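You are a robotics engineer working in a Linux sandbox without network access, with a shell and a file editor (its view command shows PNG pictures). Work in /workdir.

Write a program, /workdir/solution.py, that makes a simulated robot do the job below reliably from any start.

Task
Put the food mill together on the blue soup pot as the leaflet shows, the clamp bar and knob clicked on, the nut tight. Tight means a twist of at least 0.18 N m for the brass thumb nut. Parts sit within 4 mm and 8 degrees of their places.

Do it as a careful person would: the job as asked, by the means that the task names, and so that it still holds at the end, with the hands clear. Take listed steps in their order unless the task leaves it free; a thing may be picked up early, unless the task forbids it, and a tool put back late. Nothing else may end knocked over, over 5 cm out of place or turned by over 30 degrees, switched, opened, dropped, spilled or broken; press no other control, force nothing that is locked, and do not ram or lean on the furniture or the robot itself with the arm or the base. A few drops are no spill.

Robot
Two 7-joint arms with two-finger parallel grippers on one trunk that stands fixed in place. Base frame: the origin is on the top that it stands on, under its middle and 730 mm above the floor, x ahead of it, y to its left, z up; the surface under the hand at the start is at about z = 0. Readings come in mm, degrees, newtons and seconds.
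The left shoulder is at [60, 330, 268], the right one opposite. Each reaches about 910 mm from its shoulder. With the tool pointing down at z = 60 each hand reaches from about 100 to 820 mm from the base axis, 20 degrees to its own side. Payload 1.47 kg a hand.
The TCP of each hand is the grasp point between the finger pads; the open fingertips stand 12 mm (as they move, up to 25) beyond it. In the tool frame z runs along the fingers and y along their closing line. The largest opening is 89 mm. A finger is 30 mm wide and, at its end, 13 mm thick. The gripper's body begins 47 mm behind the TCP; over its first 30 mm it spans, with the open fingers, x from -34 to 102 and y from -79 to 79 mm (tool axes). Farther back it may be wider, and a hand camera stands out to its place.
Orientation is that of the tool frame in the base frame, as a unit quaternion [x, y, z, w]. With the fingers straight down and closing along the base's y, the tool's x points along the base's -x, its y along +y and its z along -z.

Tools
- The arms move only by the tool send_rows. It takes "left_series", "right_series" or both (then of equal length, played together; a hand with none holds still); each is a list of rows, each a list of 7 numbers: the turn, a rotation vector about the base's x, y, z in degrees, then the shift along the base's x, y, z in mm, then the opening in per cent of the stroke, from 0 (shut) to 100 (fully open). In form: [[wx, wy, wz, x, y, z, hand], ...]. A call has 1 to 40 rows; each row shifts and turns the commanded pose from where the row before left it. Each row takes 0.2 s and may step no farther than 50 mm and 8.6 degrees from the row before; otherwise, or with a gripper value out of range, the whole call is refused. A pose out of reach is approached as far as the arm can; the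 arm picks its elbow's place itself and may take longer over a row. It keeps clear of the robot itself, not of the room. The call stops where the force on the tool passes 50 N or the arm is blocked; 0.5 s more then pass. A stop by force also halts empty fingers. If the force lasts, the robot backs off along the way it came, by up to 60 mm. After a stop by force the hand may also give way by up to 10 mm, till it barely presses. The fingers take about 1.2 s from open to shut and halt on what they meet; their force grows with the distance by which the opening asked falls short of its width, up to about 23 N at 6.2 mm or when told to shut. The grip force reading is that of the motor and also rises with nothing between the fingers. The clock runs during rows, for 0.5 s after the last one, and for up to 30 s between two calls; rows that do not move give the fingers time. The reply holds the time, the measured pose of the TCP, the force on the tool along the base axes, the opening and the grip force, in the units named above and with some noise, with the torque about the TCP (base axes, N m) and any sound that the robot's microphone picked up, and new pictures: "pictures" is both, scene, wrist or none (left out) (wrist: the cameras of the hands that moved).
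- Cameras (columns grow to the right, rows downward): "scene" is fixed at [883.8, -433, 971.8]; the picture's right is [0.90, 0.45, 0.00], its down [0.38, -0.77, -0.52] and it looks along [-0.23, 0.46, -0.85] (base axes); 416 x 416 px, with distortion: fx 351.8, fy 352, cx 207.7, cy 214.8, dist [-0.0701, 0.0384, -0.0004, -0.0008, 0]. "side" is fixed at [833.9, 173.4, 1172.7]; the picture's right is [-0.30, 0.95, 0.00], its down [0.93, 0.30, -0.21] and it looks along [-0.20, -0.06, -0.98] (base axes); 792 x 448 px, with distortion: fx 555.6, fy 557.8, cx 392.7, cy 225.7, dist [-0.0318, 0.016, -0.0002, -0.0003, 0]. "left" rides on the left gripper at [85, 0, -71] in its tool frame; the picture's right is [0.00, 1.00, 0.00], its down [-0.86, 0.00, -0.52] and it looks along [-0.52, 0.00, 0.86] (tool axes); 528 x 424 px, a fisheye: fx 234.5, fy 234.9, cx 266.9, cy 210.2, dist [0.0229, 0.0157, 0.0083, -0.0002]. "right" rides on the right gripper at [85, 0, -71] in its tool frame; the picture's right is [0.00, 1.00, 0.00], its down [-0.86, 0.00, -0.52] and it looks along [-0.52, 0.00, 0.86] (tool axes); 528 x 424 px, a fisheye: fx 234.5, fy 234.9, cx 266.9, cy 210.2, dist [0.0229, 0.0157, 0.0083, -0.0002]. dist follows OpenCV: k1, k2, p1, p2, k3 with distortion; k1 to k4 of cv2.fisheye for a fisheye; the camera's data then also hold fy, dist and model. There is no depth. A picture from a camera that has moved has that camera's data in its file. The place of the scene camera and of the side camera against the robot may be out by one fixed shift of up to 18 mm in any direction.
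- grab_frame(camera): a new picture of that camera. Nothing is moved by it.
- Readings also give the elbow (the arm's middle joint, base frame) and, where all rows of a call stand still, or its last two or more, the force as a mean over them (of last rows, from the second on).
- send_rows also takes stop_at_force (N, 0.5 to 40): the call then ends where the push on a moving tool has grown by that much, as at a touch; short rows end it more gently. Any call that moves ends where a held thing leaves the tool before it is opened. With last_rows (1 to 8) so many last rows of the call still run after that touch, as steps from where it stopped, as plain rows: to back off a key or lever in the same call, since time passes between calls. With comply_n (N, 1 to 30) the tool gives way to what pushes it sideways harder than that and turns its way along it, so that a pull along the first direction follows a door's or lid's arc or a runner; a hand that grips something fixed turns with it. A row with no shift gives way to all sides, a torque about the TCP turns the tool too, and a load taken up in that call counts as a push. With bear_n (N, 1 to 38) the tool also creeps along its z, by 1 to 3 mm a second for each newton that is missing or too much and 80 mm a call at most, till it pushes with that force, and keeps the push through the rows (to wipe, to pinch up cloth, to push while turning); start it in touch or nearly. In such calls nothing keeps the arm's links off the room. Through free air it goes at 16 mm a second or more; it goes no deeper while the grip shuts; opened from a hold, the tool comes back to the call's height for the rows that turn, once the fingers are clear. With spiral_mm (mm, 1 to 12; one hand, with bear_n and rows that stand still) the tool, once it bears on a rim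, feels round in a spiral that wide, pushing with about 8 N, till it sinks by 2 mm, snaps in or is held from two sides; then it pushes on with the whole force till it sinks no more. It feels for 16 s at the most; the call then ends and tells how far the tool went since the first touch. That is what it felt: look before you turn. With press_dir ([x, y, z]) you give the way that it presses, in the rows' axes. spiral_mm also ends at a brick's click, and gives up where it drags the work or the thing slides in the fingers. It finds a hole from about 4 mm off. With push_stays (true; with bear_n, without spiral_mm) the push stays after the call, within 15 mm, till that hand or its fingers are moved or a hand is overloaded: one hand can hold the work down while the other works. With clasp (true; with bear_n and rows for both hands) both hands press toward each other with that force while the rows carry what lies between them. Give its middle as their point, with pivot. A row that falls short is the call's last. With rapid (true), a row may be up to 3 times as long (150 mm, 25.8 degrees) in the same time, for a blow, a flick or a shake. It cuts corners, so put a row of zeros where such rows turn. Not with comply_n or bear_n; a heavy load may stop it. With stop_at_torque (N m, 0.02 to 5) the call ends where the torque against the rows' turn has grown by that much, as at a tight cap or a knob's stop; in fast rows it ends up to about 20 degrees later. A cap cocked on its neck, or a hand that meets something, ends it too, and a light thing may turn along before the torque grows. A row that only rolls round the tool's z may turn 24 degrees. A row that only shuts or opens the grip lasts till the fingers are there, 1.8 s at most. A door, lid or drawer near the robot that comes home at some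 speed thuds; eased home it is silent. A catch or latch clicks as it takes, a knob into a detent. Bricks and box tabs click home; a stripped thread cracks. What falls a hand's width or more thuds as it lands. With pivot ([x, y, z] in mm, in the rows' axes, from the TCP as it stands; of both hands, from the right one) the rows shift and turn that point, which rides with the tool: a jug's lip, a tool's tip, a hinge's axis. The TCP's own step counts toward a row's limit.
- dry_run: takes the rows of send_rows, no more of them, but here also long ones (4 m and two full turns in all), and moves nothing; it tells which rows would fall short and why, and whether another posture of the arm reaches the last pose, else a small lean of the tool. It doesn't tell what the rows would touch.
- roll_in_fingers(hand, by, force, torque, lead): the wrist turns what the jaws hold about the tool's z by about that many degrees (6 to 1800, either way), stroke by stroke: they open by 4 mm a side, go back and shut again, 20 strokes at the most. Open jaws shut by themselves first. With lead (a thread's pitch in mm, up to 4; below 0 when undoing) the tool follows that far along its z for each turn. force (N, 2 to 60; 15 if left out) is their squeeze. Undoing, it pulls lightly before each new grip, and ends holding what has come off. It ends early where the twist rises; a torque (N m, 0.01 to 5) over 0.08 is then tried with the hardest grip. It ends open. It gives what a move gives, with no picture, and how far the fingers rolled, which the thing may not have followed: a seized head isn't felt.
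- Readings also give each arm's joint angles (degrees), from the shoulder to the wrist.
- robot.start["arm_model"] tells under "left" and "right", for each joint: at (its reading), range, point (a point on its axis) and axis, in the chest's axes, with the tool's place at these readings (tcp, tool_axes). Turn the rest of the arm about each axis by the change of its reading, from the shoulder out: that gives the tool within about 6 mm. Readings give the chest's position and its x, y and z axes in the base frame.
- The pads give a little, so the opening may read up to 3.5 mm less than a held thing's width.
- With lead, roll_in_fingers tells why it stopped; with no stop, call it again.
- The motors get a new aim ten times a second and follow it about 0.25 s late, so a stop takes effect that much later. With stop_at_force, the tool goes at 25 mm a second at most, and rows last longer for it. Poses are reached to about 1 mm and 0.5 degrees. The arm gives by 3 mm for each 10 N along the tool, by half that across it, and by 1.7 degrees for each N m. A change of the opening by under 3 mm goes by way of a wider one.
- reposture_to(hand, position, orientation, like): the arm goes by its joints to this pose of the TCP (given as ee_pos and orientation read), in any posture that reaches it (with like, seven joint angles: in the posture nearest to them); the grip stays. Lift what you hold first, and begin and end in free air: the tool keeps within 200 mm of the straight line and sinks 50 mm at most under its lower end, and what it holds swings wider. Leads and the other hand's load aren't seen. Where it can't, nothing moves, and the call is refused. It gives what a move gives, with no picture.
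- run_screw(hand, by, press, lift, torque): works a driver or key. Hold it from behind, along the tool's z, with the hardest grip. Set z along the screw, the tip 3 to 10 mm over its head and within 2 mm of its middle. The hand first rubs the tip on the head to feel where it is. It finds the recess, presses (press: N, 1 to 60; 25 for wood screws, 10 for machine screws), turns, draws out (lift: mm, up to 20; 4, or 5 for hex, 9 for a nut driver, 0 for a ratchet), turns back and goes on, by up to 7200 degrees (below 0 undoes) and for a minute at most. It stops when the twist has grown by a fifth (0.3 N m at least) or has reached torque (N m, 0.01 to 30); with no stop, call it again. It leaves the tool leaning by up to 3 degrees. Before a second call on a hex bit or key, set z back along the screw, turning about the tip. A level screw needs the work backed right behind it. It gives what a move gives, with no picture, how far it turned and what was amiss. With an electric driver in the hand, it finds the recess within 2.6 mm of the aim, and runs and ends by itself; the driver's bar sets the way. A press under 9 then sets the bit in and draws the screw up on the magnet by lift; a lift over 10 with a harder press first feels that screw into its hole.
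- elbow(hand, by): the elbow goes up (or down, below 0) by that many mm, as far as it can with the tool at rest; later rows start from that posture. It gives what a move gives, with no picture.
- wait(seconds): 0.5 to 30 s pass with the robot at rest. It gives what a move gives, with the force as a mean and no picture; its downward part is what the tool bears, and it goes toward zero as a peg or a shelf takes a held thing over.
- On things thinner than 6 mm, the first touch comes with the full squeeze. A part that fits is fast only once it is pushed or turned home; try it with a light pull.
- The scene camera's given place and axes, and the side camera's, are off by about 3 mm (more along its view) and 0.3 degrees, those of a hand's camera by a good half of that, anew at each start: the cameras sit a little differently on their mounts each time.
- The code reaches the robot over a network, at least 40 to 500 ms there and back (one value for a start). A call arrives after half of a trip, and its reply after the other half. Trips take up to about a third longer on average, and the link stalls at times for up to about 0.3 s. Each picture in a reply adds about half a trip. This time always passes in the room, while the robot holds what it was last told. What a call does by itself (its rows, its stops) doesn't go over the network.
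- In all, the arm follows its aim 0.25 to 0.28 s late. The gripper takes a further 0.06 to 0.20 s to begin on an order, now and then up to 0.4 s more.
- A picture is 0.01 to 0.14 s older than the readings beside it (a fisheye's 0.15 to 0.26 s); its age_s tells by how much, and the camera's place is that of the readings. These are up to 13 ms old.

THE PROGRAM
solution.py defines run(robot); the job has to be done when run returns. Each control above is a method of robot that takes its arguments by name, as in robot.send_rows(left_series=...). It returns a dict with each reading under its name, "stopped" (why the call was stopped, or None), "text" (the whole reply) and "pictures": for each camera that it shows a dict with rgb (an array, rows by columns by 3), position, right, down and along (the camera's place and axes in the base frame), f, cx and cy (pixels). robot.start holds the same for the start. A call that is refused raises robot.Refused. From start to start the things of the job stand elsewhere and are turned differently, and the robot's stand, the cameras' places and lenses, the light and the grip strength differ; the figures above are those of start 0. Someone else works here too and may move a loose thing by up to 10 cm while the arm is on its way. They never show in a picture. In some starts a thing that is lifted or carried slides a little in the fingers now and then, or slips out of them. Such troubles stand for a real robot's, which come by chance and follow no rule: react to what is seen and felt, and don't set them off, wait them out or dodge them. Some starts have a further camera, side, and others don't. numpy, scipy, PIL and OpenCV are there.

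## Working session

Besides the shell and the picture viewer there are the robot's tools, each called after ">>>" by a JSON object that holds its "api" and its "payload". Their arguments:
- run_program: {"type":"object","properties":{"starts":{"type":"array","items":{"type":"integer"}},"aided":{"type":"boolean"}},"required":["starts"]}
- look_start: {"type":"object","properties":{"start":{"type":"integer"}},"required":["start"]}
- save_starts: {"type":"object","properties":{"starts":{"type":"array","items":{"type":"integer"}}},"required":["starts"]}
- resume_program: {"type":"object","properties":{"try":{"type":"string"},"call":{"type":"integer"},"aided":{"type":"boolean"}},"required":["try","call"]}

Start 0 reads:
time_s: 0.0
left_ee_pos: [418.0, 199.0, 320.4]
left_orientation: [0.0, 1.0, 0.0, 0.0]
left_wrist_force: [0.1, -0.4, -0.3]
left_ft_torque: [0.0, -0.01, -0.04]
left_finger_gap: 89.0
left_gripper_force: 0.1
left_joint angles: [38.2, -19.8, -15.1, 120.9, -5.2, 78.4, -155.0]
left_elbow: [28.6, 372.7, 562.0]
right_ee_pos: [437.4, -151.6, 285.6]
right_orientation: [0.0, 1.0, 0.0, 0.0]
right_wrist_force: [0.7, 0.7, 0.0]
right_ft_torque: [-0.03, -0.01, 0.03]
right_finger_gap: 88.8
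right_gripper_force: 0.0
right_joint angles: [83.2, -19.8, -50.6, 119.4, -15.8, 74.0, -141.2]
right_elbow: [92.4, -400.0, 552.4]
chest position: [0.1, 0.1, 267.9]
chest axes: [[1.0, 0.0004, 0.0], [-0.0004, 1.0, 0.0], [0.0, 0.0, 1.0]]
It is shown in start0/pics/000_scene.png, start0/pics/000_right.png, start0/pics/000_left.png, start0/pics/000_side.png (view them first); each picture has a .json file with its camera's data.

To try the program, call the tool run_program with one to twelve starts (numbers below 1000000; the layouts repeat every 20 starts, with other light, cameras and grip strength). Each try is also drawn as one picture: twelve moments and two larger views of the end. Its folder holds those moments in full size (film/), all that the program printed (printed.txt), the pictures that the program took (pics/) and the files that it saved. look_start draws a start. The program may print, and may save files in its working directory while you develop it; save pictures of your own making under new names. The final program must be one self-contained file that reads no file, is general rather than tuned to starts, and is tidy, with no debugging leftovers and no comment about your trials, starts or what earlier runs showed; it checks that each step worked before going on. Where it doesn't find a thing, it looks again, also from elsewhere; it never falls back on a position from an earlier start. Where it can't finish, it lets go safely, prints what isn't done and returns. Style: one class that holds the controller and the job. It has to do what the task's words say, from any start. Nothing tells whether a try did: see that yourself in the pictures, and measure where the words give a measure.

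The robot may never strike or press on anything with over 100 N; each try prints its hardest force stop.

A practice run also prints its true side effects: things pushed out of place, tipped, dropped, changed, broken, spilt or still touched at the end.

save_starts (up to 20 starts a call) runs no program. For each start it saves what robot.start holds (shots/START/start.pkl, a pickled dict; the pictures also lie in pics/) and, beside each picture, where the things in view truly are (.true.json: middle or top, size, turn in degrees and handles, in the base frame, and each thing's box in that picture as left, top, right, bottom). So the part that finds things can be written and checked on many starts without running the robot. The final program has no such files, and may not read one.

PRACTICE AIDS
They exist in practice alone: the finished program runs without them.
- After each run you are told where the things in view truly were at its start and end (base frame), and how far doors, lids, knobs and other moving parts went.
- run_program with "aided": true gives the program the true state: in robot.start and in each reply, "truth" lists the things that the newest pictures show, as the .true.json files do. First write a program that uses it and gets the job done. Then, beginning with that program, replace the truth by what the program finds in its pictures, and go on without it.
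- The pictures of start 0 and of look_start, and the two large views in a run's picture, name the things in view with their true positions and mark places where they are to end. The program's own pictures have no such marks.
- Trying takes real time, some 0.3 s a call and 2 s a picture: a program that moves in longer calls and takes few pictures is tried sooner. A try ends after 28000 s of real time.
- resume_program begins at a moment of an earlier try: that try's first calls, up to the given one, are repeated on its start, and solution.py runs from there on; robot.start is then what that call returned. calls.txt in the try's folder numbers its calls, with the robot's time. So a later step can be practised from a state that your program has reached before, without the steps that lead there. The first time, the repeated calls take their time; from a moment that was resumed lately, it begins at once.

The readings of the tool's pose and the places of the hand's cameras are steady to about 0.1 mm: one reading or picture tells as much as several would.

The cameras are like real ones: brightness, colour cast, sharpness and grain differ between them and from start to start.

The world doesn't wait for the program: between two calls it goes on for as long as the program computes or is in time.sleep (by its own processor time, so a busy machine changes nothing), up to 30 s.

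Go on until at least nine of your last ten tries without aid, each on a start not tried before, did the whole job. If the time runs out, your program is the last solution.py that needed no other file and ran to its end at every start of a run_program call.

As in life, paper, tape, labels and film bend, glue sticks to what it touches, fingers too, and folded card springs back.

```bash
cd /workdir; ls -laR . | head -50; cat start0/pics/*.json; nproc; free -g; python3 -c "import cv2, scipy, numpy; print(cv2.__version__, scipy.__version__, numpy.__version__)"
```

```text
.:
total 16
drwxr-xr-x  4 agent agent 4096 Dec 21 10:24 .
drwxr-xr-x 22 root  root  4096 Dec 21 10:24 ..
drwxr-xr-x  2 agent agent 4096 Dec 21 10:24 pics
drwxr-xr-x  3 agent agent 4096 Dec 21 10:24 start0

./pics:
total 8
drwxr-xr-x 2 agent agent 4096 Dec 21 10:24 .
drwxr-xr-x 4 agent agent 4096 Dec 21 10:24 ..

./start0:
total 12
drwxr-xr-x 3 agent agent 4096 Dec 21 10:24 .
drwxr-xr-x 4 agent agent 4096 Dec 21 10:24 ..
drwxr-xr-x 2 agent agent 4096 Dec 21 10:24 pics

./start0/pics:
total 1324
drwxr-xr-x 2 agent agent   4096 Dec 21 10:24 .
drwxr-xr-x 3 agent agent   4096 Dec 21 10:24 ..
-rw-r--r-- 1 agent agent    267 Jan  1  1970 000_left.json
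-rw-r--r-- 1 agent agent 312809 Jan  1  1970 000_left.png
-rw-r--r-- 1 agent agent    269 Jan  1  1970 000_right.json
-rw-r--r-- 1 agent agent 302404 Jan  1  1970 000_right.png
-rw-r--r-- 1 agent agent    275 Jan  1  1970 000_scene.json
-rw-r--r-- 1 agent agent 238980 Jan  1  1970 000_scene.png
-rw-r--r-- 1 agent agent    275 Jan  1  1970 000_side.json
-rw-r--r-- 1 agent agent 470109 Jan  1  1970 000_side.png
{"position": [332.7, 197.3, 390.5], "right": [-0.0013, 1.0, 0.0027], "down": [0.8553, -0.0002, 0.518], "along": [0.518, 0.0029, -0.8553], "f": 234.5, "cx": 266.9, "cy": 210.2, "fy": 234.9, "dist": [0.0229, 0.0157, 0.0083, -0.0002], "model": "fisheye", "age_s": 0.227}{"position": [351.5, -151.7, 356.0], "right": [-0.0017, 1.0, 0.0024], "down": [0.8552, 0.0002, 0.5183], "along": [0.5183, 0.0029, -0.8552], "f": 234.5, "cx": 266.9, "cy": 210.2, "fy": 234.9, "dist": [0.0229, 0.0157, 0.0083, -0.0002], "model": "fisheye", "age_s": 0.169}{"position": [883.8, -433.0, 971.8], "right": [0.8953, 0.4454, 0.0], "down": [0.3807, -0.7652, -0.5191], "along": [-0.2312, 0.4648, -0.8547], "f": 351.8, "cx": 207.7, "cy": 214.8, "fy": 352.0, "dist": [-0.0701, 0.0384, -0.0004, -0.0008, 0], "model": "radial", "age_s": 0.116}{"position": [833.9, 173.4, 1172.7], "right": [-0.3044, 0.9526, 0.0], "down": [0.9321, 0.2978, -0.2063], "along": [-0.1965, -0.0628, -0.9785], "f": 555.6, "cx": 392.7, "cy": 225.7, "fy": 557.8, "dist": [-0.0318, 0.016, -0.0002, -0.0003, 0], "model": "radial", "age_s": 0.071}2
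               total        used        free      shared  buff/cache   available
Mem:               3           0           3           0           0           3
Swap:              0           0           0
4.12.0 1.16.1 2.3.5
```

View /workdir/start0/pics/000_scene.png

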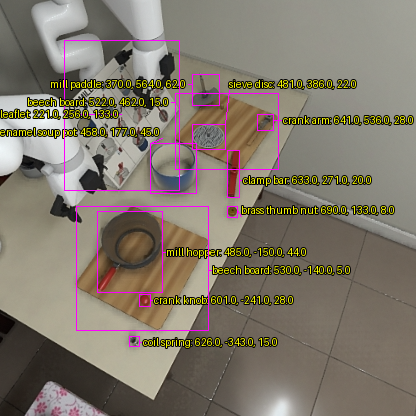

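View /workdir/start0/pics/000_side.png

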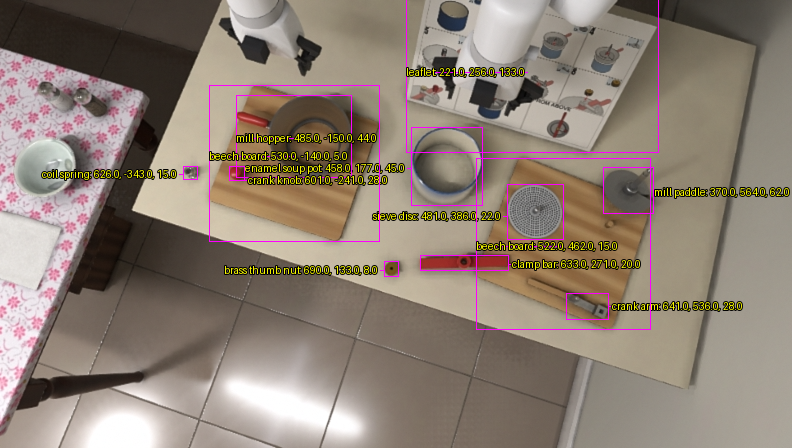

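View /workdir/start0/pics/000_left.png

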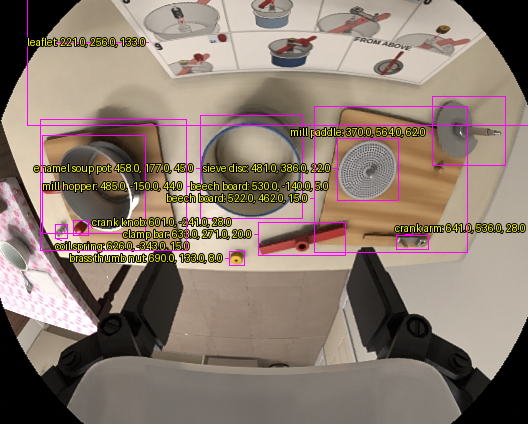

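View /workdir/start0/pics/000_right.png

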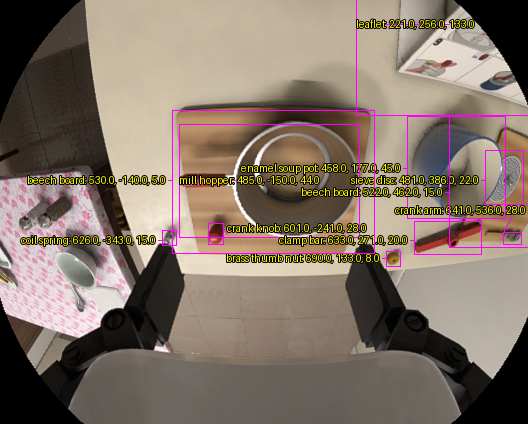

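>>> {"api": "save_starts", "payload": {"starts": [0,1,2,3,4,5,6,7,8,9,10,11,12,13,14,15,16,17,18,19]}}

```text
shots/0: start.pkl, pics/000_scene.true.json, pics/000_right.true.json, pics/000_left.true.json, pics/000_side.true.json
shots/1: start.pkl, pics/000_scene.true.json, pics/000_right.true.json, pics/000_left.true.json, pics/000_side.true.json
shots/2: start.pkl, pics/000_scene.true.json, pics/000_right.true.json, pics/000_left.true.json, pics/000_side.true.json
shots/3: start.pkl, pics/000_scene.true.json, pics/000_right.true.json, pics/000_left.true.json, pics/000_side.true.json
shots/4: start.pkl, pics/000_scene.true.json, pics/000_right.true.json, pics/000_left.true.json, pics/000_side.true.json
shots/5: start.pkl, pics/000_scene.true.json, pics/000_right.true.json, pics/000_left.true.json, pics/000_side.true.json
shots/6: start.pkl, pics/000_scene.true.json, pics/000_right.true.json, pics/000_left.true.json, pics/000_side.true.json
shots/7: start.pkl, pics/000_scene.true.json, pics/000_right.true.json, pics/000_left.true.json, pics/000_side.true.json
shots/8: start.pkl, pics/000_scene.true.json, pics/000_right.true.json, pics/000_left.true.json, pics/000_side.true.json
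shots/9: start.pkl, pics/000_scene.true.json, pics/000_right.true.json, pics/000_left.true.json, pics/000_side.true.json
shots/10: start.pkl, pics/000_scene.true.json, pics/000_right.true.json, pics/000_left.true.json, pics/000_side.true.json
shots/11: start.pkl, pics/000_scene.true.json, pics/000_right.true.json, pics/000_left.true.json, pics/000_side.true.json
shots/12: start.pkl, pics/000_scene.true.json, pics/000_right.true.json, pics/000_left.true.json, pics/000_side.true.json
shots/13: start.pkl, pics/000_scene.true.json, pics/000_right.true.json, pics/000_left.true.json, pics/000_side.true.json
shots/14: start.pkl, pics/000_scene.true.json, pics/000_right.true.json, pics/000_left.true.json, pics/000_side.true.json
shots/15: start.pkl, pics/000_scene.true.json, pics/000_right.true.json, pics/000_left.true.json, pics/000_side.true.json
shots/16: start.pkl, pics/000_scene.true.json, pics/000_right.true.json, pics/000_left.true.json, pics/000_side.true.json
shots/17: start.pkl, pics/000_scene.true.json, pics/000_right.true.json, pics/000_left.true.json, pics/000_side.true.json
shots/18: start.pkl, pics/000_scene.true.json, pics/000_right.true.json, pics/000_left.true.json, pics/000_side.true.json
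shots/19: start.pkl, pics/000_scene.true.json, pics/000_right.true.json, pics/000_left.true.json, pics/000_side.true.json
```

```bash
cd /workdir; ls shots/0 shots/0/pics; cat shots/0/pics/000_scene.true.json; python3 -c "
import pickle
d=pickle.load(open('shots/0/start.pkl','rb'))
for k,v in d.items():
    if k=='pictures':
        for c,p in v.items(): print(c,{a:(b if a!='rgb' else b.shape) for a,b in p.items()})
    else: print(k,v)
"
```

```text
shots/0:
pics
start.pkl

shots/0/pics:
000_left.json
000_left.png
000_left.true.json
000_right.json
000_right.png
000_right.true.json
000_scene.json
000_scene.png
000_scene.true.json
000_side.json
000_side.png
000_side.true.json
{"time_s": 0.0, "things": [{"name": "enamel soup pot", "centre": [458.0, 177.0, 45.0], "size": [142.0, 142.0, 90.0], "yaw": -172.0, "tilt": 0, "foot_top_z": [0.0, 90.0], "box": [150, 143, 196, 193]}, {"name": "mill hopper", "centre": [485.0, -150.0, 44.0], "size": [251.0, 170.0, 70.0], "yaw": -90.0, "tilt": 0, "foot_top_z": [9.0, 79.0], "handles": [[485.0, -240.0, 57.0]], "box": [97, 211, 162, 292]}, {"name": "sieve disc", "centre": [481.0, 386.0, 22.0], "size": [118.0, 118.0, 26.0], "yaw": 71.0, "tilt": 0, "foot_top_z": [9.0, 35.0], "handles": [[481.0, 386.0, 25.0]], "box": [192, 124, 225, 149]}, {"name": "mill paddle", "centre": [370.0, 564.0, 62.0], "size": [108.0, 108.0, 113.0], "yaw": 105.0, "tilt": 12, "foot_top_z": [-7.0, 132.0], "handles": [[368.0, 564.0, 71.0]], "box": [192, 74, 219, 105]}, {"name": "coil spring", "centre": [626.0, -343.0, 15.0], "size": [20.0, 19.0, 30.0], "yaw": 176.0, "tilt": 0, "foot_top_z": [0.0, 30.0], "box": [129, 336, 139, 346]}, {"name": "crank arm", "centre": [641.0, 536.0, 28.0], "size": [83.0, 22.0, 30.0], "yaw": -97.0, "tilt": 6, "foot_top_z": [9.0, 47.0], "box":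 [257, 114, 273, 130]}, {"name": "clamp bar", "centre": [633.0, 271.0, 20.0], "size": [181.0, 27.0, 31.0], "yaw": 109.0, "tilt": 3, "foot_top_z": [0.0, 40.0], "box": [227, 150, 239, 197]}, {"name": "brass thumb nut", "centre": [690.0, 133.0, 8.0], "size": [28.0, 27.0, 16.0], "yaw": -134.0, "tilt": 0, "foot_top_z": [0.0, 16.0], "box": [227, 206, 237, 217]}, {"name": "crank knob", "centre": [601.0, -241.0, 28.0], "size": [27.0, 26.0, 38.0], "yaw": 142.0, "tilt": 0, "foot_top_z": [9.0, 47.0], "box": [139, 294, 150, 306]}, {"name": "beech board", "centre": [530.0, -140.0, 5.0], "size": [300.0, 280.0, 9.0], "yaw": 90.0, "tilt": 0, "foot_top_z": [0.0, 9.0], "box": [76, 206, 208, 330]}, {"name": "leaflet", "centre": [221.0, 256.0, 133.0], "size": [420.0, 193.0, 265.0], "yaw": 91.0, "tilt": 0, "foot_top_z": [0.0, 265.0], "box": [64, 40, 179, 190]}, {"name": "beech board", "centre": [522.0, 462.0, 15.0], "size": [300.0, 280.0, 29.0], "yaw": 86.0, "tilt": 0, "foot_top_z": [0.0, 29.0], "box": [175, 93, 278, 169]}]}stopped None
text time_s: 0.0
left_ee_pos: [418.0, 199.0, 320.4]
left_orientation: [0.0, 1.0, 0.0, 0.0]
left_wrist_force: [0.1, -0.4, -0.3]
left_ft_torque: [0.0, -0.01, -0.04]
left_finger_gap: 89.0
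left_gripper_force: 0.1
left_joint angles: [38.2, -19.8, -15.1, 120.9, -5.2, 78.4, -155.0]
left_elbow: [28.6, 372.7, 562.0]
right_ee_pos: [437.4, -151.6, 285.6]
right_orientation: [0.0, 1.0, 0.0, 0.0]
right_wrist_force: [0.7, 0.7, 0.0]
right_ft_torque: [-0.03, -0.01, 0.03]
right_finger_gap: 88.8
right_gripper_force: 0.0
right_joint angles: [83.2, -19.8, -50.6, 119.4, -15.8, 74.0, -141.2]
right_elbow: [92.4, -400.0, 552.4]
chest position: [0.1, 0.1, 267.9]
chest axes: [[1.0, 0.0004, 0.0], [-0.0004, 1.0, 0.0], [0.0, 0.0, 1.0]]
time_s 0.0
left_ee_pos [418.0, 199.0, 320.4]
left_orientation [0.0, 1.0, 0.0, 0.0]
left_wrist_force [0.1, -0.4, -0.3]
left_ft_torque [0.0, -0.01, -0.04]
left_finger_gap 89.0
left_gripper_force 0.1
left_joint angles [38.2, -19.8, -15.1, 120.9, -5.2, 78.4, -155.0]
left_elbow [28.6, 372.7, 562.0]
right_ee_pos [437.4, -151.6, 285.6]
right_orientation [0.0, 1.0, 0.0, 0.0]
right_wrist_force [0.7, 0.7, 0.0]
right_ft_torque [-0.03, -0.01, 0.03]
right_finger_gap 88.8
right_gripper_force 0.0
right_joint angles [83.2, -19.8, -50.6, 119.4, -15.8, 74.0, -141.2]
right_elbow [92.4, -400.0, 552.4]
chest position [0.1, 0.1, 267.9]
chest axes [[1.0, 0.0004, 0.0], [-0.0004, 1.0, 0.0], [0.0, 0.0, 1.0]]
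scene {'position': array([ 883.8, -433. ,  971.8]), 'right': array([0.8953, 0.4454, 0.    ]), 'down': array([ 0.3807, -0.7652, -0.5191]), 'along': array([-0.2312,  0.4648, -0.8547]), 'f': 351.8, 'cx': 207.7, 'cy': 214.8, 'fy': 352.0, 'dist': array([-0.0701,  0.0384, -0.0004, -0.0008,  0.    ]), 'model': 'radial', 'age_s': 0.116, 'rgb': (416, 416, 3)}
right {'position': array([ 351.5, -151.7,  356. ]), 'right': array([-0.0017,  1.    ,  0.0024]), 'down': array([8.552e-01, 2.000e-04, 5.183e-01]), 'along': array([ 0.5183,  0.0029, -0.8552]), 'f': 234.5, 'cx': 266.9, 'cy': 210.2, 'fy': 234.9, 'dist': array([ 0.0229,  0.0157,  0.0083, -0.0002]), 'model': 'fisheye', 'age_s': 0.169, 'rgb': (424, 528, 3)}
left {'position': array([332.7, 197.3, 390.5]), 'right': array([-0.0013,  1.    ,  0.0027]), 'down': array([ 8.553e-01, -2.000e-04,  5.180e-01]), 'along': array([ 0.518 ,  0.0029, -0.8553]), 'f': 234.5, 'cx': 266.9, 'cy': 210.2, 'fy': 234.9, 'dist': array([ 0.0229,  0.0157,  0.0083, -0.0002]), 'model': 'fisheye', 'age_s': 0.227, 'rgb': (424, 528, 3)}
side {'position': array([ 833.9,  173.4, 1172.7]), 'right': array([-0.3044,  0.9526,  0.    ]), 'down': array([ 0.9321,  0.2978, -0.2063]), 'along': array([-0.1965, -0.0628, -0.9785]), 'f': 555.6, 'cx': 392.7, 'cy': 225.7, 'fy': 557.8, 'dist': array([-0.0318,  0.016 , -0.0002, -0.0003,  0.    ]), 'model': 'radial', 'age_s': 0.071, 'rgb': (448, 792, 3)}
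arm_model {'left': {'at': [38.21, -19.82, -15.15, 120.88, -5.19, 78.35, -155.0], 'range': [[-175.0, 175.0], [-116.0, 118.0], [-175.0, 175.0], [-3.0, 181.0], [-175.0, 175.0], [-95.0, 178.0], [-175.0, 175.0]], 'point': [[60.0, 330.0, 0.0], [60.0, 330.0, 0.0], [-18.1, 391.5, 275.7], [27.9, 372.7, 292.9], [349.0, 230.9, 299.3], [349.0, 230.9, 299.3], [417.9, 198.8, 202.3]], 'axis': [[0.0, 0.0, -1.0], [0.6186, 0.7857, 0.0], [0.2664, -0.2097, -0.9408], [0.404, 0.9105, -0.0886], [-0.8878, 0.4136, 0.202], [0.4223, 0.9065, 0.0001], [0.0, -0.0001, 1.0]], 'slides': [False, False, False, False, False, False, False], 'tcp': [417.9, 198.8, 52.5], 'tool_axes': [[-1.0, -0.0003, 0.0], [-0.0003, 1.0, 0.0001], [0.0, 0.0001, -1.0]]}, 'right': {'at': [83.25, -19.81, -50.59, 119.45, -15.81, 74.03, -141.19], 'range': [[-175.0, 175.0], [-116.0, 118.0], [-175.0, 175.0], [-3.0, 181.0], [-175.0, 175.0], [-95.0, 178.0], [-175.0, 175.0]], 'point': [[60.0, -330.0, 0.0], [60.0, -330.0, 0.0], [48.3, -428.6, 275.7], [92.3, -402.3, 287.0], [378.0, -199.3, 264.4], [378.0, -199.3, 264.4], [437.2, -151.7, 167.4]], 'axis': [[0.0, 0.0, 1.0], [-0.9931, 0.1175, 0.0], [-0.0398, -0.3366, 0.9408], [-0.545, 0.7965, 0.2619], [0.7489, 0.6029, -0.2751], [-0.6271, 0.7789, -0.0001], [0.0, 0.0, -1.0]], 'slides': [False, False, False, False, False, False, False], 'tcp': [437.2, -151.7, 17.6], 'tool_axes': [[-1.0, -0.0005, 0.0], [-0.0005, 1.0, 0.0], [0.0, 0.0, -1.0]]}}
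```

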